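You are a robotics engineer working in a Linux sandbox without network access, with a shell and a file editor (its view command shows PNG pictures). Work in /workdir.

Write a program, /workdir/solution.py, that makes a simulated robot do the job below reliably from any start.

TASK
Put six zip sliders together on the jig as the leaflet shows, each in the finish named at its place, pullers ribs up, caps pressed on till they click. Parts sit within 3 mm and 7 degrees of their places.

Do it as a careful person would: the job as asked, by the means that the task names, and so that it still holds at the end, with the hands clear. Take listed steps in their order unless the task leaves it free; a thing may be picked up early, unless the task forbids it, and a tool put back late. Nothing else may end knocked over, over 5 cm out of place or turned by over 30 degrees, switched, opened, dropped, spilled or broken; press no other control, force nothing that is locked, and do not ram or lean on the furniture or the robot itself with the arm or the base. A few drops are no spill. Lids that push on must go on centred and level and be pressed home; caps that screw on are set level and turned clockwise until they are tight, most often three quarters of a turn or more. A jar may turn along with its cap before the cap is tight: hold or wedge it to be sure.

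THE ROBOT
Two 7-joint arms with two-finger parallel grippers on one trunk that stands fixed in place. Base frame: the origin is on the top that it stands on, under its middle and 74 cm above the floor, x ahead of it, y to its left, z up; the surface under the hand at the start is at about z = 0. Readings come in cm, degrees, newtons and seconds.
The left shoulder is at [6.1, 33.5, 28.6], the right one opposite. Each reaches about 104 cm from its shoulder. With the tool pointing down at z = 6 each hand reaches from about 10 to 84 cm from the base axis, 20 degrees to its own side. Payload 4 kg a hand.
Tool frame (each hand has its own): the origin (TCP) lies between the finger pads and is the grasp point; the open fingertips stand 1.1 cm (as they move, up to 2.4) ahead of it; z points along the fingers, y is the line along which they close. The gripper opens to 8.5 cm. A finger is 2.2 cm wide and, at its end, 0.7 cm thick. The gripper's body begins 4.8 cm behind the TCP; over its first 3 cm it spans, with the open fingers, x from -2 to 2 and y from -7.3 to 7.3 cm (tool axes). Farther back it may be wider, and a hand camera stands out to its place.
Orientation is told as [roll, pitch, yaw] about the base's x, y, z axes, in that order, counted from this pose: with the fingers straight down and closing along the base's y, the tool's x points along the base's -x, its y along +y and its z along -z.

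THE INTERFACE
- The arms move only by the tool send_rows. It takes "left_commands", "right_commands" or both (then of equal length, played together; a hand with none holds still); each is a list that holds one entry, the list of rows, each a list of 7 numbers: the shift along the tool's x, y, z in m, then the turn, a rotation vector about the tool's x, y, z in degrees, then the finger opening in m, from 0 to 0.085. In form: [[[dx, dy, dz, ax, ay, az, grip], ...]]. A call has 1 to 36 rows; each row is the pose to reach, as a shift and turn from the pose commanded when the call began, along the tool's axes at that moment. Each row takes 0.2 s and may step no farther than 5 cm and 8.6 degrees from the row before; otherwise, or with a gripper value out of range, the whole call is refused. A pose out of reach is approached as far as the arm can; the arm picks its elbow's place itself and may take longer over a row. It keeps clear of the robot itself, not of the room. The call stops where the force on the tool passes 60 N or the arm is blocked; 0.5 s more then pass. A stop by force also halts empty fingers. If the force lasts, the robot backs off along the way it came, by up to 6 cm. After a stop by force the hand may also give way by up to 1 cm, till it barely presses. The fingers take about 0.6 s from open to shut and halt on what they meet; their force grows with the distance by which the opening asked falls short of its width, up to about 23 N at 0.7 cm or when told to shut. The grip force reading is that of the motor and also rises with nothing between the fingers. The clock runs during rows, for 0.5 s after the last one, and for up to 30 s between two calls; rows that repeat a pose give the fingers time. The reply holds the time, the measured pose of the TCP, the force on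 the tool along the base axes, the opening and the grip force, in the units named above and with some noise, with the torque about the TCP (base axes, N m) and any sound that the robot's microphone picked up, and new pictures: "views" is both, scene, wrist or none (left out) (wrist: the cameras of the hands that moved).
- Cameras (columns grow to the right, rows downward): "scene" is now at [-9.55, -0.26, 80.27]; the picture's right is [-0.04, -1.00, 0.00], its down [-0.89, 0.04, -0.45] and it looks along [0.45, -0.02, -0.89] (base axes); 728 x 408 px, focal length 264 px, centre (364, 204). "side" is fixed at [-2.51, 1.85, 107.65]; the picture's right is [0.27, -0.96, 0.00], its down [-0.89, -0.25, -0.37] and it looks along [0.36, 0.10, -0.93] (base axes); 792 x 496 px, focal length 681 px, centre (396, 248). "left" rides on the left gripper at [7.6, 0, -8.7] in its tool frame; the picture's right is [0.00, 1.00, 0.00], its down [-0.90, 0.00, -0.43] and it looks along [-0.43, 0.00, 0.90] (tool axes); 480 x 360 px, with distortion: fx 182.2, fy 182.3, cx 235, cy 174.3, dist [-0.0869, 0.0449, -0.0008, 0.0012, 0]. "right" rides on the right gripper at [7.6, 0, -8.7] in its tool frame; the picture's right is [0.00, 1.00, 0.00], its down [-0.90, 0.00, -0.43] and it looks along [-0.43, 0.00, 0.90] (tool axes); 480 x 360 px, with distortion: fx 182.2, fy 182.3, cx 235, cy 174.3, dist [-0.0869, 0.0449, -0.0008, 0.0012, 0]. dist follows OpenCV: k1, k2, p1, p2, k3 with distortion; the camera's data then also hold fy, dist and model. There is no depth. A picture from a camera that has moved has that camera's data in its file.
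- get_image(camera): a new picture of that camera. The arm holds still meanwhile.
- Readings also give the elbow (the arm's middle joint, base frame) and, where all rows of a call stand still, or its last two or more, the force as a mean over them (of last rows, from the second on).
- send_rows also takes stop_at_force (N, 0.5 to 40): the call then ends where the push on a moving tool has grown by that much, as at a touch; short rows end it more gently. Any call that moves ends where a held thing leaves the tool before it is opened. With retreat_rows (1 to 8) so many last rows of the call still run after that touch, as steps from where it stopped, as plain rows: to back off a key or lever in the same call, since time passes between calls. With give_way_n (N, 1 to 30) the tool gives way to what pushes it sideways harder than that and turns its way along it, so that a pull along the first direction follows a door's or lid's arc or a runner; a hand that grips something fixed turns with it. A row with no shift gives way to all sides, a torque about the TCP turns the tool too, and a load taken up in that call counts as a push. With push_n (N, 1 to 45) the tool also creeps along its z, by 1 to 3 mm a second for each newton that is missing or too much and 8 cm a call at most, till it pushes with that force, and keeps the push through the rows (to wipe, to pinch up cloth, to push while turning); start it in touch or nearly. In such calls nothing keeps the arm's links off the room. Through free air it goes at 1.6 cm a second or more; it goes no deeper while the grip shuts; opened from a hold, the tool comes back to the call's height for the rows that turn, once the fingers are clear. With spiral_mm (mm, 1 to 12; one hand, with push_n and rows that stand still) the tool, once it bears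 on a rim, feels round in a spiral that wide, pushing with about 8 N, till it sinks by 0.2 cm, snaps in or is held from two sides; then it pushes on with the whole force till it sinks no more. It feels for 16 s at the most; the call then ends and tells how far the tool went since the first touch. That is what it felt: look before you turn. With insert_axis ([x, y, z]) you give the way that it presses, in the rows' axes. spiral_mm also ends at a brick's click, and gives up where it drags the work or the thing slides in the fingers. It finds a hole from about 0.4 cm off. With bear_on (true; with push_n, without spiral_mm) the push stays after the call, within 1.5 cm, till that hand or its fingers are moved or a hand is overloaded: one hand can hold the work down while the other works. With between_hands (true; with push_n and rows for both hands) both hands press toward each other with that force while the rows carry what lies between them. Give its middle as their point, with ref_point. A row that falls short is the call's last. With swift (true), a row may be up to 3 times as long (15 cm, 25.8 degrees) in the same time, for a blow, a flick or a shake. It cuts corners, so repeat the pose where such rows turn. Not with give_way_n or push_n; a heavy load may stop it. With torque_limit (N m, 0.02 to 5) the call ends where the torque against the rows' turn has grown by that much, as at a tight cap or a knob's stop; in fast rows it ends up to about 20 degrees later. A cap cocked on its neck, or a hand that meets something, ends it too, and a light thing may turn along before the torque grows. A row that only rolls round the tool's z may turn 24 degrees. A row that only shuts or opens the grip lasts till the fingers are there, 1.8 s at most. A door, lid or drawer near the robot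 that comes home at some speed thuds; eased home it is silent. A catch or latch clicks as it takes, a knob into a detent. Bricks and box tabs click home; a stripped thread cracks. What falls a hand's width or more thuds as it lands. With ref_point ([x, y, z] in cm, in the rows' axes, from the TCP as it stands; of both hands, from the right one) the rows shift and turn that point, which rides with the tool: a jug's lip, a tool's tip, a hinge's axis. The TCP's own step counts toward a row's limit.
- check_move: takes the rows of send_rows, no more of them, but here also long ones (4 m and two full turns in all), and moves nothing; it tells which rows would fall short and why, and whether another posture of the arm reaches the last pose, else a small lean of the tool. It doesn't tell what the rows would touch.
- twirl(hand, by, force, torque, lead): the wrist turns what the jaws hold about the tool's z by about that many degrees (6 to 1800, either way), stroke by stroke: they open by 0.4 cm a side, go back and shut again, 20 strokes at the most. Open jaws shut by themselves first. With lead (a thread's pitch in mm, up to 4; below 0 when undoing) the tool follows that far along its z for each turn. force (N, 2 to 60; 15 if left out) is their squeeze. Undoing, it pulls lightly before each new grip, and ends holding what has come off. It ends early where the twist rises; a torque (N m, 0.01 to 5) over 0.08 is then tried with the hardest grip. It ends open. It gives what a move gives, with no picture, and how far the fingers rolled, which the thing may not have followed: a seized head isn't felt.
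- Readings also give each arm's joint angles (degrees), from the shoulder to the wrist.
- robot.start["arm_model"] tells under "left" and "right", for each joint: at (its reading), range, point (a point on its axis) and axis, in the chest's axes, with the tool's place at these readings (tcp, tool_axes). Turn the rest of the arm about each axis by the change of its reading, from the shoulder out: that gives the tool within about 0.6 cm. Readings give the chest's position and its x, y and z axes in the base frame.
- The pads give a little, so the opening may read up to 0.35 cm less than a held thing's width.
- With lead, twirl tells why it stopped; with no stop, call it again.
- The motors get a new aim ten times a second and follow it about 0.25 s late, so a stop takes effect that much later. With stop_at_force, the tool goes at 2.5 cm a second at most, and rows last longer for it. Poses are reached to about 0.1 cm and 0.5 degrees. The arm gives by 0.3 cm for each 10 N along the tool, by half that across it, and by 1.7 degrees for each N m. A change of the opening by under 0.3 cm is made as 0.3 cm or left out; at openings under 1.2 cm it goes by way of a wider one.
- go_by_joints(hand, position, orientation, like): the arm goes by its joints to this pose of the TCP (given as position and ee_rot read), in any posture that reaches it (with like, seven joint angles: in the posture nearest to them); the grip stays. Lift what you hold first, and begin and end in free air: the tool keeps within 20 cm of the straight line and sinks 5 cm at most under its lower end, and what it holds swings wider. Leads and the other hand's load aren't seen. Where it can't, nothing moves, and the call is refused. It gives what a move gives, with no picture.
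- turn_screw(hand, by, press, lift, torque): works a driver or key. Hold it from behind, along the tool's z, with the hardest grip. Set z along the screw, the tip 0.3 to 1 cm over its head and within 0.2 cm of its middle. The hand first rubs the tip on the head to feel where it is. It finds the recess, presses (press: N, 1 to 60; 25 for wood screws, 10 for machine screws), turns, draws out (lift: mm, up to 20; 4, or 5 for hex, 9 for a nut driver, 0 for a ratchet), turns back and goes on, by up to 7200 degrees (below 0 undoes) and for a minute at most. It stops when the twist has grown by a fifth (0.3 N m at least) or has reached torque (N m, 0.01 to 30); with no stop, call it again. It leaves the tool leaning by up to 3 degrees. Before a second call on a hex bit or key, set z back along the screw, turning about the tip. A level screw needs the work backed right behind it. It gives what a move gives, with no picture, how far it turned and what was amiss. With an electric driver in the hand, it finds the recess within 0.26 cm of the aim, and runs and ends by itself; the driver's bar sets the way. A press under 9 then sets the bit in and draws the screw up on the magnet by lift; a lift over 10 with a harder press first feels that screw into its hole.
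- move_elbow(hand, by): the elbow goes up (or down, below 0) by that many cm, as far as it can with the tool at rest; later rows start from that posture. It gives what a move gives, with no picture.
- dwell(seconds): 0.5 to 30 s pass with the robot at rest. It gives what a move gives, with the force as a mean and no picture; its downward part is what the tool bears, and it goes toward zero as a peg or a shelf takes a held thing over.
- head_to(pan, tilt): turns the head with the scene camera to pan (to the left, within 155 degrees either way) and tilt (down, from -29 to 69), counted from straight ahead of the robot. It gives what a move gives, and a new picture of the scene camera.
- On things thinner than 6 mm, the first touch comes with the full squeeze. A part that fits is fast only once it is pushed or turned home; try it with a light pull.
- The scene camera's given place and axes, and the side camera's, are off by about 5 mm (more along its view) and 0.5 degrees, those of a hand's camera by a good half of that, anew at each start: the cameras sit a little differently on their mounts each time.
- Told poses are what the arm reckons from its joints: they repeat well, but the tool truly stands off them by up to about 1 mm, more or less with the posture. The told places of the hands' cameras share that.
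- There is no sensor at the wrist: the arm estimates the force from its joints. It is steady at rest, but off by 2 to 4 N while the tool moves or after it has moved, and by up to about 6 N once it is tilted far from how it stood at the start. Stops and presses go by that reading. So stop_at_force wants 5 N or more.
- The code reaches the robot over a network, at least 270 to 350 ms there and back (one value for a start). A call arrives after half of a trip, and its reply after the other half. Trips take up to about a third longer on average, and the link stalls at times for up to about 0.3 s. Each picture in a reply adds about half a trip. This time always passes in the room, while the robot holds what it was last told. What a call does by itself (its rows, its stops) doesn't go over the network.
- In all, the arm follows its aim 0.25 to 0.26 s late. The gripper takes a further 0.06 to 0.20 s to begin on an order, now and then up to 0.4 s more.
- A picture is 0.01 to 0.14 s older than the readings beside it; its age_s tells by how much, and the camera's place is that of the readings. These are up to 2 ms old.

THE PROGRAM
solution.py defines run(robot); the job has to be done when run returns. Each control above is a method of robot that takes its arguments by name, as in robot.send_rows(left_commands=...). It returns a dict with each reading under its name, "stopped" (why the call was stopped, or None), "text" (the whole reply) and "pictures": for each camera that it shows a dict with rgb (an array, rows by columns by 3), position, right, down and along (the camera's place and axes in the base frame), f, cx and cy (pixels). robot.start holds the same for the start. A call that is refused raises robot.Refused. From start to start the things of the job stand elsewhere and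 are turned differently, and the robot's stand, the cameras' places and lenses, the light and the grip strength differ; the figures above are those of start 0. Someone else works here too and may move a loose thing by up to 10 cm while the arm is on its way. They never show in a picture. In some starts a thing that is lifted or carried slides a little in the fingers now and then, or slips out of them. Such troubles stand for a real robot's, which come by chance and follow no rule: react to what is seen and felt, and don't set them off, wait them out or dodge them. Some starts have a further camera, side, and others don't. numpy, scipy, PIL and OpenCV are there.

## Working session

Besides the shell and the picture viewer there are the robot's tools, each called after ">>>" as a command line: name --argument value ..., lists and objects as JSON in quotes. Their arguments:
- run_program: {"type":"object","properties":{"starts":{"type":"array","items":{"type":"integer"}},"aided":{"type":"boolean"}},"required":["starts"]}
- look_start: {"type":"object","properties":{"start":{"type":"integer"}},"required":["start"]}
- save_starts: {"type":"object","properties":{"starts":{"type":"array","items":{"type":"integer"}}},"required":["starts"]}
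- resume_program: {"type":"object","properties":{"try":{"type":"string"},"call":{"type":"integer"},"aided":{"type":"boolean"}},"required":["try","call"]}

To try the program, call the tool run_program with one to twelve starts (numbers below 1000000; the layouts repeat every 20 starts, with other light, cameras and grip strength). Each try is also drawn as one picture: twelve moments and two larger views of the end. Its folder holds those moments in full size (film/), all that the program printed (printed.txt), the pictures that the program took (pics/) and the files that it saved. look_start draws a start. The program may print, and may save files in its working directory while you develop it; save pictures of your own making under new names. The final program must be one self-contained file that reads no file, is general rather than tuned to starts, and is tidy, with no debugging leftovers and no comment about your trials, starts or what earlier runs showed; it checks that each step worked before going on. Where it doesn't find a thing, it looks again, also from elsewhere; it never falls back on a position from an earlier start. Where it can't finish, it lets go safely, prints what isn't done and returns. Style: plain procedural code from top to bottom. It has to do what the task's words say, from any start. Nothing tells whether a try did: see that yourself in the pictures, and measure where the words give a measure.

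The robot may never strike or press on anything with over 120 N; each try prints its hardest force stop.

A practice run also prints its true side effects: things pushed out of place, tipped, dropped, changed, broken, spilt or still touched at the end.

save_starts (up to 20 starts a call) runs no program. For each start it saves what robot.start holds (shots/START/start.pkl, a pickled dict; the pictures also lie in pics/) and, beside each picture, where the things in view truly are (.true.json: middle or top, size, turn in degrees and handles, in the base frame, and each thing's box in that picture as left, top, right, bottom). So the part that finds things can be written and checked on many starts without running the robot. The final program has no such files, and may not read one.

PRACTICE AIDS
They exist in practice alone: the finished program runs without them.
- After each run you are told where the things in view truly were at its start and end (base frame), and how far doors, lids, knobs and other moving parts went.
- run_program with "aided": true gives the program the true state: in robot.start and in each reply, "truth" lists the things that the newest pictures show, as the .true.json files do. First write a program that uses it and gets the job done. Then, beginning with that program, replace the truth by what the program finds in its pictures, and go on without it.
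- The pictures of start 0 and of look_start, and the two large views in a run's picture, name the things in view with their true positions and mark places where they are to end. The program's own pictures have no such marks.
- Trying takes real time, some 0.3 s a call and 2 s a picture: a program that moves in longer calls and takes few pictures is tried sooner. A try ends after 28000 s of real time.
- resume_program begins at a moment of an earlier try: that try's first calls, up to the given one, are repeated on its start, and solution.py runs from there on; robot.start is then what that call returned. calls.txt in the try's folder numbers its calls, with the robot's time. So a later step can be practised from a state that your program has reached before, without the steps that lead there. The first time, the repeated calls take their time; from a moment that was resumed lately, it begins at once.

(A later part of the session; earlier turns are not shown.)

```bash
cd /workdir; grep -v "holder\|check" runs/021_start45/printed.txt | grep -v "examine.*None" | cut -c1-165 | sed -n '175,$p' | grep -v "None$" | head -70; echo ------47; grep -v "holder\|check\|examine\|^  seat\|shut\|lined" runs/021_start47/printed.txt | cut -c1-150 | grep -n -i "lost\|!!\|None\|jig\|PLAN\|hand" | head -90
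```

```text
  again p277 [33.7, 6.6] silver body [33.65, 6.57, 2.21] y23 t18 LEAN s6.7 tr1.9 [0.66, 0.66, 0.79] [0.1, 0.2] T[s [0.05, 0.03, 0.09] y21 t18]
  again p280 [33.7, 6.6] silver body [33.65, 6.59, 2.18] y23 t18 LEAN s6.9 tr1.9 [0.65, 0.67, 0.76] [0.1, 0.2] T[s [0.05, 0.01, 0.12] y21 t18]
  again p283 [33.6, 6.6] silver body [33.65, 6.58, 2.2] y23 t18 LEAN s7.0 tr2.0 [0.66, 0.69, 0.77] [0.1, 0.2] T[s [0.05, 0.02, 0.1] y21 t18]
  again p286 [33.6, 6.6] silver body [33.66, 6.59, 2.18] y23 t18 LEAN s6.7 tr1.9 [0.69, 0.62, 0.73] [0.1, 0.2] T[s [0.04, 0.01, 0.12] y21 t18]
  again p289 [33.7, 6.6] silver body [33.64, 6.58, 2.17] y23 t18 LEAN s7.2 tr2.0 [0.68, 0.75, 0.8] [0.1, 0.2] T[s [0.06, 0.02, 0.13] y21 t18]
  again p292 [33.6, 6.6] silver body [33.64, 6.58, 2.15] y23 t17 LEAN s6.9 tr1.9 [0.66, 0.68, 0.75] [0.1, 0.2] T[s [0.06, 0.02, 0.15] y21 t18]
  again p295 [33.6, 6.6] silver body [33.62, 6.57, 2.2] y23 t18 LEAN s6.7 tr1.9 [0.62, 0.73, 0.76] [0.1, 0.2] T[s [0.08, 0.03, 0.1] y21 t18]
  again p298 [33.6, 6.6] silver body [33.64, 6.59, 2.19] y23 t18 LEAN s6.7 tr1.9 [0.67, 0.73, 0.75] [0.1, 0.2] T[s [0.06, 0.01, 0.11] y21 t18]
  again p301 [33.6, 6.6] silver body [33.63, 6.58, 2.18] y23 t18 LEAN s7.1 tr2.0 [0.66, 0.72, 0.79] [0.1, 0.2] T[s [0.07, 0.02, 0.12] y21 t18]
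  again p304 [33.6, 6.6] silver body [33.64, 6.57, 2.23] y23 t18 LEAN s6.7 tr1.8 [0.64, 0.69, 0.82] [0.1, 0.2] T[s [0.06, 0.03, 0.07] y21 t18]
PLAN t1779 c536 4 silver body [33.64, 6.57, 2.23] y23 t18 right w1.7 o3.3 cost 23.1 lean 30 stop [22.25, 0.22, 3.59] y0 t36
  shut c540 [34.33, 7.13, 3.9] F [0.7, -0.1, 0.9] w 1.8 
  set down c544 [23.47, 0.22, 4.89] F [0.1, -2.2, 1.9] w 1.8 
  again p308 [22.2, 0.2] silver body [21.63, 0.21, 2.66] y-0 t0 flat s9.2 tr2.6 [0.8, 0.6, 0.68] [0.1, 0.3] T[s [0.07, -0.01, 0.04] y-1 t0]
PLAN t1816 c549 4 silver body [21.63, 0.21, 2.66] y-0 t0 right w1.7 o3.3 cost 6.8 lean 0 stop [22.25, 0.22, 2.74] y0 t0
  shut c553 [23.13, 0.18, 4.4] F [0.7, -2.2, -0.3] w 1.72 
  set down c556 [23.75, 0.21, 4.49] F [0.4, -1.0, -0.5] w 1.72 
  again p312 [22.2, 0.2] silver body [22.28, 0.23, 2.67] y1 t0 flat s8.3 tr2.3 [0.85, 0.56, 0.68] [0.1, 0.3] T[s [0.02, -0.03, 0.03] y0 t0]
PLAN t1845 c561 4 silver body [22.28, 0.23, 2.67] y1 t0 right w1.7 o3.3 cost 6.7 lean 0 stop [22.25, 0.22, 2.74] y0 t0
  shut c565 [23.82, 0.27, 4.44] F [-0.2, -0.8, -1.6] w 1.76 
  set down c568 [23.75, 0.22, 4.51] F [0.0, 0.7, 0.8] w 1.76 
  again p316 [22.2, 0.2] silver body [22.21, 0.2, 2.68] y1 t0 flat s8.8 tr2.4 [0.83, 0.62, 0.63] [0.1, 0.3] T[s [0.09, -0.0, 0.02] y0 t0]
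PLAN t1873 c573 4 silver body [22.21, 0.2, 2.68] y1 t0 right w1.7 o3.3 cost 6.7 lean 0 stop [22.25, 0.22, 2.74] y0 t0
  shut c577 [23.71, 0.25, 4.49] F [-0.5, -1.8, 0.0] w 1.76 
  set down c580 [23.72, 0.25, 4.49] F [-1.6, -2.7, 1.2] w 1.72 
  again p320 [22.2, 0.2] silver body [22.2, 0.22, 2.68] y1 t0 flat s8.9 tr2.5 [0.84, 0.61, 0.71] [0.1, 0.3] T[s [0.1, -0.02, 0.02] y1 t0]
PLAN t1902 c585 4 silver body [22.2, 0.22, 2.68] y1 t0 right w1.7 o3.3 cost 6.7 lean 0 stop [22.25, 0.22, 2.74] y0 t0
  shut c589 [23.72, 0.18, 4.51] F [-0.7, -2.1, -0.7] w 1.76 
  set down c592 [23.69, 0.14, 4.48] F [-0.9, -2.3, -0.1] w 1.72 
  again p324 [22.2, 0.1] silver body [22.17, 0.16, 2.66] y0 t0 flat s8.5 tr2.4 [0.84, 0.6, 0.66] [0.1, 0.3] T[s [0.03, 0.04, 0.04] y0 t0]
PLAN t1931 c597 4 silver body [22.17, 0.16, 2.66] y0 t0 right w1.7 o3.3 cost 6.7 lean 0 stop [22.25, 0.22, 2.74] y0 t0
  shut c601 [23.64, 0.21, 4.46] F [0.9, -1.9, 1.1] w 1.76 
  set down c604 [23.74, 0.22, 4.44] F [0.0, -3.4, -0.1] w 1.76 
  again p328 [22.3, 0.2] silver body [22.25, 0.23, 2.67] y0 t0 flat s8.3 tr2.3 [0.82, 0.61, 0.69] [0.1, 0.3] T[s [0.05, -0.03, 0.03] y0 t0]
PLAN t1960 c609 4 silver body [22.25, 0.23, 2.67] y0 t0 right w1.7 o3.3 cost 6.7 lean 0 stop [22.25, 0.22, 2.74] y0 t0
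  shut c613 [23.74, 0.27, 4.49] F [0.7, -1.6, 0.1] w 1.76 
  set down c616 [23.77, 0.21, 4.48] F [0.3, -3.2, 0.7] w 1.76 
  again p332 [22.3, 0.2] silver body [22.23, 0.19, 2.69] y1 t0 flat s8.7 tr2.4 [0.83, 0.58, 0.72] [0.1, 0.3] T[s [0.07, 0.01, 0.01] y1 t0]
PLAN t1989 c621 4 silver body [22.23, 0.19, 2.69] y1 t0 right w1.7 o3.3 cost 6.7 lean 0 stop [22.25, 0.22, 2.74] y0 t0
  shut c625 [23.76, 0.19, 4.43] F [-1.0, -2.0, 0.6] w 1.72 
  set down c628 [23.73, 0.18, 4.56] F [0.6, -0.6, 3.3] w 1.72 
  again p336 [22.2, 0.2] silver body [22.2, 0.17, 2.68] y0 t0 flat s8.8 tr2.4 [0.83, 0.62, 0.71] [0.1, 0.3] T[s [0.1, 0.03, 0.02] y0 t0]
PLAN t2018 c633 4 silver body [22.2, 0.17, 2.68] y0 t0 right w1.7 o3.3 cost 6.7 lean 0 stop [22.25, 0.22, 2.74] y0 t0
  shut c637 [23.73, 0.19, 4.48] F [-0.4, -2.5, 0.3] w 1.72 
  set down c640 [23.73, 0.17, 4.53] F [-0.1, -3.2, 1.8] w 1.72 
  again p340 [22.2, 0.2] silver body [22.23, 0.18, 2.68] y1 t0 flat s8.4 tr2.3 [0.83, 0.54, 0.72] [0.1, 0.3] T[s [0.07, 0.02, 0.02] y0 t0]
PLAN t2047 c645 5 gold body [34.46, 45.64, 0.76] y138 t0 left w1.7 o3.3 cost 7.9 lean 0 stop [22.26, -5.38, 2.74] y0 t0
  shut c650 [33.41, 46.76, 2.59] F [0.7, -2.3, -1.1] w 1.76 
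  !! call 653 left [37.37, 5.21, 5.68] aim [23.8, -10.9, 5.8] None ['left hand out of reach, approached as far as the arm can: row 4 (row 4: joint 1 at its end (1 is
  !! call 654 left [37.28, 5.17, 5.66] aim [28.8, -1.4, 5.0] None ['left hand out of reach, approached as far as the arm can: row 1 (row 1: joint 1 at its end (1 is 
  set down c654 [37.28, 5.17, 5.66] F [-0.1, -2.3, -2.4] w 1.76 
  !! call 658 left [28.93, 8.38, 7.58] aim [26.7, 2.4, 7.6] None ['left hand out of reach, approached as far as the arm can: row 3 (row 3: joint 1 at its end (1 is a
  !! call 660 left [31.38, 7.0, 7.69] aim [35.3, 4.3, 7.6] None ['left hand out of reach, approached as far as the arm can: row 2 (row 2: joint 1 at its end (1 is at
  again p344 [36.4, 3.9] gold body [36.49, 3.69, 2.22] y55 t21 LEAN s5.6 tr1.6 [0.53, 0.61, 0.62] [1.8, -0.6] T[g [0.01, -0.09, 0.18] y58 t22]
PLAN t2088 c661 5 gold body [36.49, 3.69, 2.22] y55 t21 left w3.4 o4.5 cost 14.0 lean 19 stop [22.26, -5.38, 2.93] y0 t10
  !! call 662 left [31.36, 7.01, 7.68] aim [35.2, 2.4, 7.4] None ['left hand out of reach, approached as far as the arm can: row 2 (row 2: joint 1 at its end (1 is a
  !! call 664 left [31.36, 7.01, 7.68] aim [35.7, 3.1, 5.0] None ['left hand out of reach, approached as far as the arm can: row 1 (row 1: joint 1 at its end (1 is a
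  !! call 668 left [29.2, 8.22, 7.61] aim [26.8, 2.1, 7.6] None ['left hand out of reach, approached as far as the arm can: row 3 (row 3: joint 1 at its end (1 is at
  !! call 670 left [30.45, 7.5, 7.7] aim [35.3, 4.1, 7.6] None ['left hand out of reach, approached as far as the arm can: row 2 (row 2: joint 1 at its end (1 is at 
  again p348 [36.5, 3.7] gold body [36.51, 3.69, 2.28] y55 t22 LEAN s5.3 tr1.5 [0.54, 0.56, 0.62] [1.8, -0.6] T[g [-0.01, -0.09, 0.12] y58 t22]
PLAN t2109 c671 5 gold body [36.51, 3.69, 2.28] y55 t22 right w1.7 o3.3 cost 13.0 lean 14 stop [22.26, -5.38, 2.74] y0 t0
  shut c676 [37.35, 4.3, 4.77] F [0.1, -2.3, -0.5] w 1.72 
  set down c680 [23.98, -5.46, 4.72] F [-1.2, -0.8, -0.1] w 1.72 
  again p352 [22.2, -5.5] gold body [22.04, -5.44, 2.67] y-0 t0 flat s8.5 tr2.4 [0.82, 0.5, 0.67] [1.4, -0.3] T[g [0.06, -0.06, 0.03] y0 t0]
PLAN t2151 c685 5 gold body [22.04, -5.44, 2.67] y-0 t0 right w1.7 o3.3 cost 0.3 lean 0 FIT
  shut c689 [23.55, -5.46, 4.48] F [-0.1, -1.9, -0.5] w 1.72 
  lined up c690 [23.56, -5.38, 4.48] F [-1.4, -1.5, 4.2] w 1.72 
  slid short -0.02 c691 [27.53, -5.5, 4.47] F [-5.6, -1.9, 3.1] w 1.72 
  seat p356 body [-0.01, 0.0, -0.0] [-0.0, -0.0, 0.5] s8.1 [0.74, 0.58, 0.67] T[g [0.01, -0.04, 0.0] y0 t0]
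PLAN t2180 c697 1 black puller [39.55, 11.22, 1.77] y1 t1 left w1.7 o3.3 cost 8.7 lean 15 FIT
------47
7:  !! call 76 right [25.96, -49.2, 7.71] aim [23.8, -51.1, 7.6] None ['right hand out of reach, approached as far as the arm can: row 9 (row 9: joint 1
8:jig [32.94, -6.47, 1.9] ['g', 'b', 's', 'b', 's', 'g'] t 403.6 missing set() 18
9:PLAN t403 c111 0 gold body [34.56, 16.05, 1.7] y12 t0 left w1.7 o3.3 cost 6.4 lean 0 stop [27.4, 7.56, 2.74] y-0 t0
12:PLAN t436 c124 0 gold body [27.37, 7.51, 2.69] y0 t0 left w1.7 o3.3 cost 0.2 lean 0 FIT
14:PLAN t463 c136 0 gold puller [44.56, 1.08, 1.94] y-3 t0 left w1.7 o3.3 cost 6.8 lean 15 FIT
15:  in hand p96 [-0.1, 0.01, -0.0] [0.0, -0.6, 0.1] s3.7 [0.6] T[g [0.0, 0.04, 0.07] y-1 t1]
18:PLAN t496 c150 0 gold puller [33.82, 7.38, 3.27] y-1 t7 left w1.7 o3.3 cost 4.8 lean 17 FIT
19:  in hand p104 [-0.03, 0.01, -0.01] [0.0, -1.8, 0.1] s3.6 [0.57] T[g [-0.08, 0.09, -0.05] y0 t4]
21:PLAN t536 c167 0 gold cap [45.28, -31.14, 1.3] y170 t0 right w0.9 o2.5 cost 1.9 lean 0 FIT
22:  in hand p112 [0.03, -0.0, -0.0] [0.0, 0.0, 0.0] s0.4 [0.58] T[g [0.06, -0.01, 0.05] y-180 t1]
27:PLAN t592 c189 1 black body [33.95, 23.88, 1.7] y61 t0 left w1.7 o3.3 cost 6.9 lean 0 stop [27.37, 1.96, 2.74] y-0 t0
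30:PLAN t629 c203 1 black body [27.3, 1.94, 2.69] y1 t0 left w1.7 o3.3 cost 0.3 lean 0 FIT
32:PLAN t658 c215 2 silver body [44.46, 25.78, 1.69] y-167 t0 left w1.7 o3.3 cost 8.1 lean 0 stop [27.35, -3.64, 2.74] y-0 t0
33:  !! call 221 left [38.93, 21.89, 5.71] aim [32.2, 15.9, 5.7] stopped in row 10 (left hand): the held thing left the tool; the comma []
34:lost silver body [40.0, 20.9, 3.9]
35:PLAN t690 c228 2 silver body [40.7, 22.34, 1.72] y159 t0 left w1.7 o3.3 cost 8.1 lean 0 stop [27.35, -3.64, 2.74] y-0 t0
38:PLAN t725 c241 2 silver body [27.36, -3.68, 2.73] y-1 t0 left w1.7 o3.3 cost 0.4 lean 0 FIT
40:PLAN t755 c253 3 black body [49.44, 17.76, 1.71] y-113 t0 left w1.7 o3.3 cost 12.9 lean 0 stop [27.32, -9.24, 2.74] y-0 t0
43:PLAN t790 c266 3 black body [27.27, -9.26, 2.71] y1 t0 left w1.7 o3.3 cost 0.4 lean 0 FIT
45:PLAN t819 c278 4 silver body [20.5, 15.06, 1.52] y51 t30 right w1.7 o3.3 cost 10.0 lean 30 stop [27.3, -14.84, 2.74] y-0 t0
48:PLAN t862 c293 4 silver body [27.12, -14.83, 2.67] y-0 t0 right w1.7 o3.3 cost 0.1 lean 0 FIT
50:PLAN t891 c305 5 gold body [25.75, 32.67, 0.79] y145 t0 left w3.4 o5.0 cost 13.4 lean 20 stop [27.28, -20.44, 3.07] y-0 t20
53:PLAN t928 c319 5 gold body [27.29, -20.64, 2.73] y-1 t0 left w1.7 o3.3 cost 0.5 lean 0 FIT
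55:PLAN t956 c331 1 black puller [44.53, -3.93, 1.93] y1 t0 left w1.7 o3.3 cost 8.7 lean 15 FIT
56:  in hand p161 [0.05, -0.0, -0.01] [-0.0, -2.8, 0.0] s2.0 [0.45] T[b [-0.05, 0.05, -0.14] y0 t1]
58:PLAN t988 c345 2 silver puller [44.58, 6.56, 1.95] y2 t0 left w1.7 o3.3 cost 6.8 lean 15 FIT
59:  in hand p166 [-0.05, 0.01, -0.0] [0.0, -2.2, 0.1] s4.1 [0.62] T[s [0.02, 0.09, -0.04] y-1 t1]
61:PLAN t1020 c359 3 black puller [44.56, -19.66, 1.94] y-2 t0 right w1.7 o3.3 cost 7.8 lean 15 FIT
62:  in hand p174 [-0.01, 0.01, -0.0] [0.0, -1.1, 0.1] s1.9 [0.39] T[b [-0.03, 0.01, -0.03] y0 t0]
64:PLAN t1067 c377 4 silver puller [44.54, -14.22, 1.98] y3 t0 left w1.7 o3.3 cost 6.8 lean 15 FIT
65:  in hand p182 [0.01, -0.0, 0.0] [0.0, 2.0, 0.1] s5.9 [0.73] T[s [0.06, 0.07, -0.04] y1 t1]
67:PLAN t1117 c396 5 gold puller [44.55, -9.2, 1.96] y-1 t0 left w1.7 o3.3 cost 7.0 lean 15 FIT
68:  in hand p187 [-0.06, 0.0, -0.0] [0.0, -1.2, 0.0] s4.2 [0.65] T[g [0.06, 0.06, -0.02] y-1 t0]
70:PLAN t1181 c419 1 black cap [35.65, -31.61, 1.3] y-1 t0 right w0.9 o2.0 cost 0.9 lean 0 FIT
71:  in hand p203 [0.16, 0.01, -0.0] [-0.0, -1.3, 0.0] s0.2 [0.5] T[b [0.04, 0.06, 0.05] y-178 t0]
76:PLAN t1235 c441 2 silver cap [37.44, -35.01, 1.29] y91 t0 right w0.9 o2.5 cost 0.9 lean 0 FIT
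77:  !! call 450 right [42.01, -7.4, 5.87] aim [42.0, -1.2, 5.8] stopped in row 19 (right hand): the held thing left the tool; the comm []
78:lost silver cap [42.0, -7.4, 3.6]
79:PLAN t1282 c458 2 silver cap [23.99, -27.66, 1.32] y62 t0 left w0.9 o2.5 cost 2.1 lean 0 FIT
80:  !! call 467 left [25.67, -15.38, 5.78] aim [27.2, -3.8, 5.9] stopped in row 10 (left hand): the held thing left the tool; the comma []
81:lost silver cap [25.6, -15.4, 3.6]
82:  !! call 499 right [12.55, -45.39, 8.87] aim [11.9, -45.5, 8.5] None ['right hand out of reach, approached as far as the arm can: row 18 (row 18: joi
83:JIG MOVED [-0.37 -0.1   0.  ] 0.8
84:JIG MOVED [ 0.01 -0.02 -0.  ] -0.2
85:PLAN t1675 c553 2 silver cap [41.86, -11.34, 1.32] y56 t0 None
87:PLAN t1688 c556 2 silver cap [41.82, -11.34, 1.3] y55 t0 None
89:PLAN t1696 c559 2 silver cap [41.83, -11.35, 1.3] y55 t0 None
91:PLAN t1705 c562 2 silver cap [41.81, -11.35, 1.3] y56 t0 None
93:PLAN t1714 c565 2 silver cap [41.79, -11.36, 1.3] y56 t0 None
95:PLAN t1722 c568 2 silver cap [41.8, -11.36, 1.3] y56 t0 None
97:PLAN t1731 c571 2 silver cap [41.82, -11.35, 1.3] y55 t0 None
99:PLAN t1739 c574 2 silver cap [41.81, -11.35, 1.3] y55 t0 None
101:PLAN t1748 c577 2 silver cap [41.8, -11.35, 1.3] y56 t0 None
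103:PLAN t1756 c580 2 silver cap [41.8, -11.34, 1.3] y55 t0 None
105:PLAN t1765 c583 2 silver cap [41.81, -11.34, 1.31] y56 t0 None
107:PLAN t1774 c586 2 silver cap [41.82, -11.33, 1.3] y56 t0 None
109:PLAN t1783 c589 2 silver cap [41.82, -11.33, 1.29] y56 t0 None
111:PLAN t1791 c592 2 silver cap [41.81, -11.34, 1.3] y55 t0 None
113:PLAN t1800 c595 2 silver cap [41.8, -11.34, 1.31] y55 t0 None
115:PLAN t1809 c598 2 silver cap [41.81, -11.34, 1.31] y55 t0 None
117:PLAN t1817 c601 2 silver cap [41.81, -11.35, 1.3] y56 t0 None
119:PLAN t1826 c604 2 silver cap [41.81, -11.35, 1.3] y55 t0 None
121:PLAN t1835 c607 3 black cap [29.25, -43.68, 0.41] y146 t0 right w0.9 o2.5 cost 4.0 lean 0 FIT
122:  in hand p346 [-0.02, 0.0, 0.0] [-0.0, -0.6, -0.0] s0.1 [0.5] T[b [-0.05, 0.0, 0.02] y1 t1]
127:PLAN t1891 c629 4 silver cap [41.81, -11.35, 1.3] y55 t0 None
129:PLAN t1908 c634 4 silver cap [41.79, -11.34, 1.3] y55 t0 None
131:PLAN t1917 c637 4 silver cap [41.8, -11.33, 1.3] y56 t0 None
133:PLAN t1925 c640 4 silver cap [41.81, -11.33, 1.3] y55 t0 None
135:PLAN t1934 c643 4 silver cap [41.82, -11.33, 1.3] y56 t0 None
137:PLAN t1943 c646 4 silver cap [41.81, -11.34, 1.31] y55 t0 None
139:PLAN t1952 c649 4 silver cap [41.8, -11.33, 1.3] y55 t0 None
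141:PLAN t1961 c652 4 silver cap [41.81, -11.33, 1.3] y55 t0 None
143:PLAN t1969 c655 4 silver cap [41.81, -11.34, 1.3] y56 t0 None
145:PLAN t1978 c658 4 silver cap [41.82, -11.34, 1.31] y56 t0 None
147:PLAN t1987 c661 4 silver cap [41.81, -11.33, 1.31] y56 t0 None
149:PLAN t1995 c664 4 silver cap [41.82, -11.33, 1.3] y55 t0 None
151:PLAN t2004 c667 4 silver cap [41.81, -11.33, 1.3] y56 t0 None
153:PLAN t2013 c670 4 silver cap [41.82, -11.34, 1.31] y56 t0 None
155:PLAN t2021 c673 4 silver cap [41.83, -11.34, 1.3] y55 t0 None
157:PLAN t2030 c676 4 silver cap [41.81, -11.33, 1.3] y55 t0 None
159:PLAN t2039 c679 4 silver cap [41.81, -11.35, 1.3] y56 t0 None
161:PLAN t2048 c682 4 silver cap [41.81, -11.35, 1.3] y56 t0 None
163:PLAN t2056 c685 4 silver cap [41.8, -11.35, 1.3] y56 t0 None
165:PLAN t2065 c688 4 silver cap [41.81, -11.35, 1.3] y55 t0 None
167:PLAN t2074 c691 5 gold cap [41.91, -35.28, 1.3] y166 t0 right w0.9 o2.5 cost 6.4 lean 0 stop [27.32, -17.67, 2.36] y180 t0
170:PLAN t2108 c704 5 gold cap [27.48, -17.67, 2.29] y1 t0 right w0.9 o2.5 cost 0.1 lean 0 FIT
171:  in hand p415 [0.02, -0.0, -0.0] [0.0, 2.0, -0.0] s0.5 [0.52] 
```

```bash
cd /workdir; grep -n "PLAN t1282" -A 60 runs/021_start47/printed.txt | cut -c1-170; echo -----48;  grep -v "holder\|check\|examine.*None\|shut\|lined" runs/021_start48/printed.txt | cut -c1-160 | sed -n '/^jig/,$p' | grep -v "seat.*body" | awk '/PLAN.*1 black puller/{f=1} f||/!!|lost|jig/' | head -60
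```

```text
214:PLAN t1282 c458 2 silver cap [23.99, -27.66, 1.32] y62 t0 left w0.9 o2.5 cost 2.1 lean 0 FIT
215-  holder [-0.12  0.02  0.  ] [0.28 0.26 0.4 ]
216-  seat p216 body [-0.06, -0.14, 0.0] [-0.0, 0.0, 0.6] s4.0 [0.45, 0.5, 0.55] T[s [-0.01, 0.08, -0.0] y-1 t0]
217-  seat p216 puller [0.03, -0.11, 0.09] [-2.2, 1.9, -1.7] s10.9 [0.69, 0.66, 0.67] T[s [0.03, 0.12, -0.03] y0 t0]
218-  check 0.05 [0.54]
219-  shut c465 [24.09, -27.65, 3.53] F [-1.1, 0.0, 1.0] w 0.92 
220-  !! call 467 left [25.67, -15.38, 5.78] aim [27.2, -3.8, 5.9] stopped in row 10 (left hand): the held thing left the tool; the comma []
221-lost silver cap [25.6, -15.4, 3.6]
222-  examine p223 [25.6, -15.4] None
223-  seat p223 cap [0.19, -0.1, 0.58] [0.0, 0.6, -2.0] s0.0 [0.34, 0.2, 0.37] 
224-  examine p223 [28.4, -15.4] None
225-  examine p223 [27.6, -13.4] None
226-  examine p223 [25.6, -12.6] None
227-  examine p223 [23.6, -13.4] None
228-  examine p223 [22.8, -15.4] None
229-  examine p223 [23.6, -17.4] None
230-  examine p223 [25.6, -18.2] None
231-  examine p223 [27.6, -17.4] None
232-  examine p234 [49.6, -38.9] None
233-  examine p237 [46.9, -21.5] None
234-  examine p237 [43.5, -21.5] None
235-  examine p240 [49.7, 26.1] None
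236-  !! call 499 right [12.55, -45.39, 8.87] aim [11.9, -45.5, 8.5] None ['right hand out of reach, approached as far as the arm can: row 18 (row 18: joint 1, 7 at its e
237-  examine p243 [21.6, -39.0] None
238-  examine p246 [22.3, 26.2] None
239-JIG MOVED [-0.37 -0.1   0.  ] 0.8
240-  examine p249 [25.1, -24.4] None
241-JIG MOVED [ 0.01 -0.02 -0.  ] -0.2
242-  examine p260 [37.0, 10.5] None
243-  examine p263 [36.5, -22.5] None
244-  examine p266 [36.1, -16.7] None
245-  examine p269 [50.4, 9.5] None
246-  examine p272 [36.1, -10.9] None
247-  examine p275 [24.6, 11.2] None
248-  examine p278 [43.6, 8.3] None
249-  examine p281 [36.1, -5.5] None
250-  examine p284 [47.0, 8.3] None
251-  examine p287 [48.9, -19.5] None
252-PLAN t1675 c553 2 silver cap [41.86, -11.34, 1.32] y56 t0 None
253-  again p290 [41.9, -11.3] silver cap [41.82, -11.34, 1.3] y55 t0 flat s2.6 tr1.6 [0.56, 0.56, 0.34] [-0.1, 0.5] T[s [0.08, 0.14, -0.0] y-124 t0]
254-PLAN t1688 c556 2 silver cap [41.82, -11.34, 1.3] y55 t0 None
255-  again p293 [41.8, -11.3] silver cap [41.83, -11.35, 1.3] y55 t0 flat s2.6 tr1.6 [0.58, 0.56, 0.36] [-0.1, 0.5] T[s [0.07, 0.15, 0.0] y-124 t0]
256-PLAN t1696 c559 2 silver cap [41.83, -11.35, 1.3] y55 t0 None
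257-  again p296 [41.8, -11.3] silver cap [41.81, -11.35, 1.3] y56 t0 flat s2.8 tr1.7 [0.61, 0.59, 0.37] [-0.1, 0.5] T[s [0.09, 0.15, -0.0] y-124 t0]
258-PLAN t1705 c562 2 silver cap [41.81, -11.35, 1.3] y56 t0 None
259-  again p299 [41.8, -11.4] silver cap [41.79, -11.36, 1.3] y56 t0 flat s2.7 tr1.7 [0.6, 0.57, 0.33] [-0.1, 0.5] T[s [0.11, 0.16, -0.0] y-124 t0]
260-PLAN t1714 c565 2 silver cap [41.79, -11.36, 1.3] y56 t0 None
261-  again p302 [41.8, -11.4] silver cap [41.8, -11.36, 1.3] y56 t0 flat s2.7 tr1.6 [0.63, 0.59, 0.34] [-0.1, 0.5] T[s [0.1, 0.16, -0.0] y-124 t0]
262-PLAN t1722 c568 2 silver cap [41.8, -11.36, 1.3] y56 t0 None
263-  again p305 [41.8, -11.4] silver cap [41.82, -11.35, 1.3] y55 t0 flat s2.8 tr1.7 [0.64, 0.56, 0.41] [-0.1, 0.5] T[s [0.08, 0.15, -0.0] y-124 t0]
264-PLAN t1731 c571 2 silver cap [41.82, -11.35, 1.3] y55 t0 None
265-  again p308 [41.8, -11.4] silver cap [41.81, -11.35, 1.3] y55 t0 flat s2.5 tr1.5 [0.58, 0.56, 0.32] [-0.1, 0.5] T[s [0.09, 0.15, -0.0] y-124 t0]
266-PLAN t1739 c574 2 silver cap [41.81, -11.35, 1.3] y55 t0 None
267-  again p311 [41.8, -11.4] silver cap [41.8, -11.35, 1.3] y56 t0 flat s2.6 tr1.6 [0.58, 0.55, 0.35] [-0.1, 0.5] T[s [0.1, 0.15, 0.0] y-124 t0]
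268-PLAN t1748 c577 2 silver cap [41.8, -11.35, 1.3] y56 t0 None
269-  again p314 [41.8, -11.3] silver cap [41.8, -11.34, 1.3] y55 t0 flat s2.5 tr1.5 [0.63, 0.54, 0.33] [-0.1, 0.5] T[s [0.1, 0.14, 0.0] y-124 t0]
270-PLAN t1756 c580 2 silver cap [41.8, -11.34, 1.3] y55 t0 None
271-  again p317 [41.8, -11.3] silver cap [41.81, -11.34, 1.31] y56 t0 flat s2.6 tr1.6 [0.63, 0.55, 0.34] [-0.1, 0.5] T[s [0.09, 0.14, -0.01] y-124 t0]
272-PLAN t1765 c583 2 silver cap [41.81, -11.34, 1.31] y56 t0 None
273-  again p320 [41.8, -11.3] silver cap [41.82, -11.33, 1.3] y56 t0 flat s2.7 tr1.6 [0.66, 0.59, 0.32] [-0.1, 0.5] T[s [0.08, 0.13, -0.0] y-124 t0]
274-PLAN t1774 c586 2 silver cap [41.82, -11.33, 1.3] y56 t0 None
-----48
jig [27.74, -1.53, 1.9] ['g', 'b', 's', 'b', 's', 'g'] t 632.3 missing set() 18
PLAN t1107 c340 1 black puller [39.5, 1.06, 1.75] y1 t1 left w1.7 o3.3 cost 10.0 lean 15 FIT
  in hand p184 [-0.06, -0.01, 0.01] [-0.0, 1.6, -0.1] s1.8 [0.4] T[b [0.09, 0.08, 0.22] y-1 t1]
  laid c352 [28.59, 6.84, 5.75] F [0.6, 0.5, 0.9] w 1.72 
  seat p187 puller [0.03, -0.07, -0.17] [0.4, 2.4, 0.0] s2.3 [0.38, 0.46, 0.24] T[b [0.06, 0.09, 0.23] y0 t0]
  seat p187 puller [0.0, -0.07, -0.17] [0.5, 2.4, -0.6] s2.3 [0.38, 0.46, 0.24] T[b [0.06, 0.09, 0.23] y0 t0]
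  again p187 [28.6, 6.8] None
lost black puller [28.6, 6.8, 3.0]
  seat p193 puller [0.02, -0.06, -0.14] [0.7, 2.8, -0.8] s2.4 [0.4, 0.42, 0.33] T[b [0.04, 0.08, 0.2] y0 t0]
  !! call 388 right [24.45, -36.37, 8.72] aim [23.7, -37.6, 8.1] stopped in row 20 (right hand): the arm was blocked (upper arm on some ['the right upper arm le
  examine p219 [25.3, -27.1] silver cap [25.04, -27.62, 1.3] y61 t0 flat s2.3 tr1.4 [0.69, 0.33, 0.37] [0.0, 0.3] 
PLAN t1594 c453 1 black puller [39.48, -14.59, 1.78] y-2 t1 right w1.7 o3.3 cost 10.2 lean 16 FIT
  in hand p271 [-0.14, 0.01, 0.0] [0.0, -0.7, 0.0] s3.1 [0.5] T[b [0.03, -0.04, 0.13] y0 t1]
  laid c467 [28.54, 6.92, 5.79] F [-1.0, 0.4, 2.7] w 1.68 
  seat p274 puller [0.13, 0.01, 0.25] [-0.7, 1.9, 0.3] s4.4 [0.47, 0.45, 0.4] T[b [0.05, -0.03, 0.01] y0 t0]
  seat p274 puller [0.1, 0.04, 0.25] [-0.7, 1.9, 0.9] s4.4 [0.47, 0.45, 0.39] T[b [0.05, -0.03, 0.01] y0 t0]
  again p274 [28.8, 6.9] black puller [28.75, 6.93, 3.39] y0 t2 flat s4.4 tr1.3 [0.47, 0.45, 0.39] [-0.0, -0.9] T[b [0.05, -0.03, 0.01] y0 t0]
PLAN t1651 c472 1 black puller [28.75, 6.93, 3.39] y0 t2 right w1.7 o3.3 cost 3.5 lean 17 FIT
  in hand p279 [0.09, 0.0, -0.0] [0.0, -0.2, -0.0] s1.7 [0.35] T[b [0.03, -0.01, 0.01] y-1 t2]
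  laid c484 [28.54, 6.93, 5.57] F [1.5, -0.6, 5.8] w 1.68 
  seat p282 puller [-0.02, 0.02, 0.25] [-0.8, 2.2, 0.1] s4.6 [0.47, 0.47, 0.39] T[b [-0.04, -0.02, -0.19] y-1 t0]
  seat p282 puller [-0.0, 0.03, 0.25] [-0.9, 2.2, 0.2] s4.6 [0.47, 0.47, 0.39] T[b [-0.04, -0.02, -0.19] y-1 t0]
  again p282 [28.6, 6.9] black puller [28.64, 6.92, 3.39] y-1 t2 flat s4.6 tr1.4 [0.47, 0.47, 0.39] [-0.0, -0.9] T[b [-0.04, -0.02, -0.19] y-1 t0]
PLAN t1692 c489 1 black puller [28.64, 6.92, 3.39] y-1 t2 right w1.7 o3.3 cost 9.9 lean 17 stop [39.62, -14.54, 2.31] y-0 t12
  !! call 497 right [39.11, -14.66, 4.64] aim [39.0, -14.5, 4.4] stopped in row 3 (right hand): the force on the tool changed by as muc []
  set down c497 [39.11, -14.66, 4.64] F [1.0, 0.8, 0.6] w 1.72 
  again p286 [39.6, -14.7] black puller [39.7, -14.63, 2.12] y-0 t2 LEAN s4.8 tr1.4 [0.49, 0.51, 0.47] [-0.0, -0.8] T[b [0.0, -0.07, 0.08] y0 t0]
PLAN t1728 c502 1 black puller [39.7, -14.63, 2.12] y-0 t2 left w1.7 o3.3 cost 14.4 lean 16 stop [39.62, -14.54, 2.39] y-0 t15
  set down c511 [39.44, -14.56, 4.66] F [1.4, 3.1, 5.4] w 1.72 
  again p290 [39.6, -14.6] black puller [39.66, -14.53, 2.03] y-1 t4 LEAN s2.5 tr0.7 [0.41, 0.43, 0.37] [0.0, -0.9] T[b [0.04, -0.07, 0.17] y-1 t0]
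PLAN t1766 c516 1 black puller [39.66, -14.53, 2.03] y-1 t4 left w1.7 o3.3 cost 13.3 lean 17 stop [39.62, -14.54, 2.39] y-0 t15
  !! call 523 left [39.46, -14.5, 4.65] aim [39.5, -14.5, 4.5] stopped in row 3 (left hand): the force on the tool changed by as much []
  set down c523 [39.46, -14.5, 4.65] F [0.4, 1.6, 2.3] w 1.72 
  again p294 [39.6, -14.5] black puller [39.54, -14.45, 2.1] y0 t4 LEAN s2.3 tr0.7 [0.4, 0.41, 0.36] [0.0, -0.9] T[b [0.06, -0.05, 0.1] y1 t0]
PLAN t1799 c528 1 black puller [39.54, -14.45, 2.1] y0 t4 left w1.7 o3.3 cost 13.1 lean 15 stop [39.62, -14.54, 2.39] y-0 t15
  set down c535 [39.46, -14.48, 4.69] F [1.5, 1.6, 2.6] w 1.72 
  again p298 [39.6, -14.5] black puller [39.62, -14.4, 2.14] y0 t3 LEAN s2.5 tr0.7 [0.41, 0.41, 0.36] [0.0, -0.9] T[b [-0.02, 0.0, 0.06] y1 t0]
PLAN t1831 c540 1 black puller [39.62, -14.4, 2.14] y0 t3 left w1.7 o3.3 cost 11.4 lean 15 stop [39.64, 6.26, 2.31] y-0 t12
  set down c547 [39.07, 6.22, 4.53] F [0.0, 0.9, 3.5] w 1.72 
  again p302 [39.7, 6.2] black puller [39.64, 6.18, 1.97] y0 t0 flat s2.2 tr0.6 [0.35, 0.45, 0.33] [0.0, -0.8] T[b [0.06, 0.12, 0.23] y0 t0]
PLAN t1862 c552 1 black puller [39.64, 6.18, 1.97] y0 t0 left w1.7 o3.3 cost 13.5 lean 15 stop [39.64, 6.26, 2.31] y-0 t12
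  set down c559 [39.0, 6.29, 4.51] F [0.4, 1.2, 0.8] w 1.68 
  again p306 [39.6, 6.3] black puller [39.51, 6.24, 1.97] y0 t0 flat s2.6 tr0.8 [0.32, 0.46, 0.44] [0.0, -0.8] T[b [0.09, 0.06, 0.23] y0 t0]
PLAN t1890 c564 1 black puller [39.51, 6.24, 1.97] y0 t0 left w1.7 o3.3 cost 13.4 lean 15 stop [39.64, 6.26, 2.31] y-0 t12
  set down c571 [39.01, 6.29, 4.47] F [0.9, 1.3, 0.8] w 1.72 
  again p310 [39.5, 6.3] black puller [39.53, 6.21, 1.96] y0 t0 flat s3.0 tr0.9 [0.38, 0.45, 0.41] [0.0, -0.8] T[b [0.07, 0.09, 0.24] y0 t0]
PLAN t1918 c576 1 black puller [39.53, 6.21, 1.96] y0 t0 left w1.7 o3.3 cost 13.4 lean 15 stop [39.64, 6.26, 2.31] y-0 t12
  set down c583 [39.04, 6.28, 4.58] F [0.8, 1.4, 0.8] w 1.72 
  again p314 [39.6, 6.3] black puller [39.66, 6.21, 2.04] y-0 t2 LEAN s2.4 tr0.7 [0.36, 0.46, 0.43] [-0.0, -0.8] T[b [0.04, 0.09, 0.16] y0 t0]
PLAN t1945 c588 1 black puller [39.66, 6.21, 2.04] y-0 t2 left w1.7 o3.3 cost 13.6 lean 16 stop [39.64, 6.26, 2.31] y-0 t12
  set down c595 [39.09, 6.3, 4.67] F [-0.8, 1.4, 6.9] w 1.72 
  again p318 [39.7, 6.3] None
lost black puller [39.7, 6.3, 2.4]
  examine p324 [41.7, 5.3] black puller [39.67, 6.26, 1.96] y-1 t0 flat s2.4 tr0.7 [0.35, 0.47, 0.37] [0.0, -0.7] T[b [0.03, 0.04, 0.24] y0 t0]
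  examine p324 [38.5, 5.1] black puller [39.67, 6.26, 1.96] y-1 t0 flat s2.4 tr0.7 [0.35, 0.47, 0.37] [0.0, -0.7] T[b [0.03, 0.04, 0.24] y0 t0]
  examine p324 [37.9, 6.9] black puller [39.67, 6.26, 1.96] y-1 t0 flat s2.4 tr0.7 [0.35, 0.47, 0.37] [0.0, -0.7] T[b [0.03, 0.04, 0.24] y0 t0]
  examine p324 [39.7, 6.3] black puller [39.67, 6.26, 1.96] y-1 t0 flat s2.4 tr0.7 [0.35, 0.47, 0.37] [0.0, -0.7] T[b [0.03, 0.04, 0.24] y0 t0]
  examine p324 [42.5, 6.3] black puller [39.67, 6.26, 1.96] y-1 t0 flat s2.4 tr0.7 [0.35, 0.47, 0.37] [0.0, -0.7] T[b [0.03, 0.04, 0.24] y0 t0]
  examine p327 [37.7, 4.3] black puller [39.69, 6.24, 2.06] y-1 t3 LEAN s2.7 tr0.8 [0.38, 0.49, 0.46] [0.0, -1.0] T[b [0.01, 0.06, 0.14] y0 t0]
  examine p330 [39.7, 3.5] black puller [39.72, 6.22, 2.05] y-1 t4 LEAN s2.6 tr0.8 [0.41, 0.45, 0.31] [0.0, -0.7] T[b [-0.02, 0.08, 0.15] y0 t0]
```

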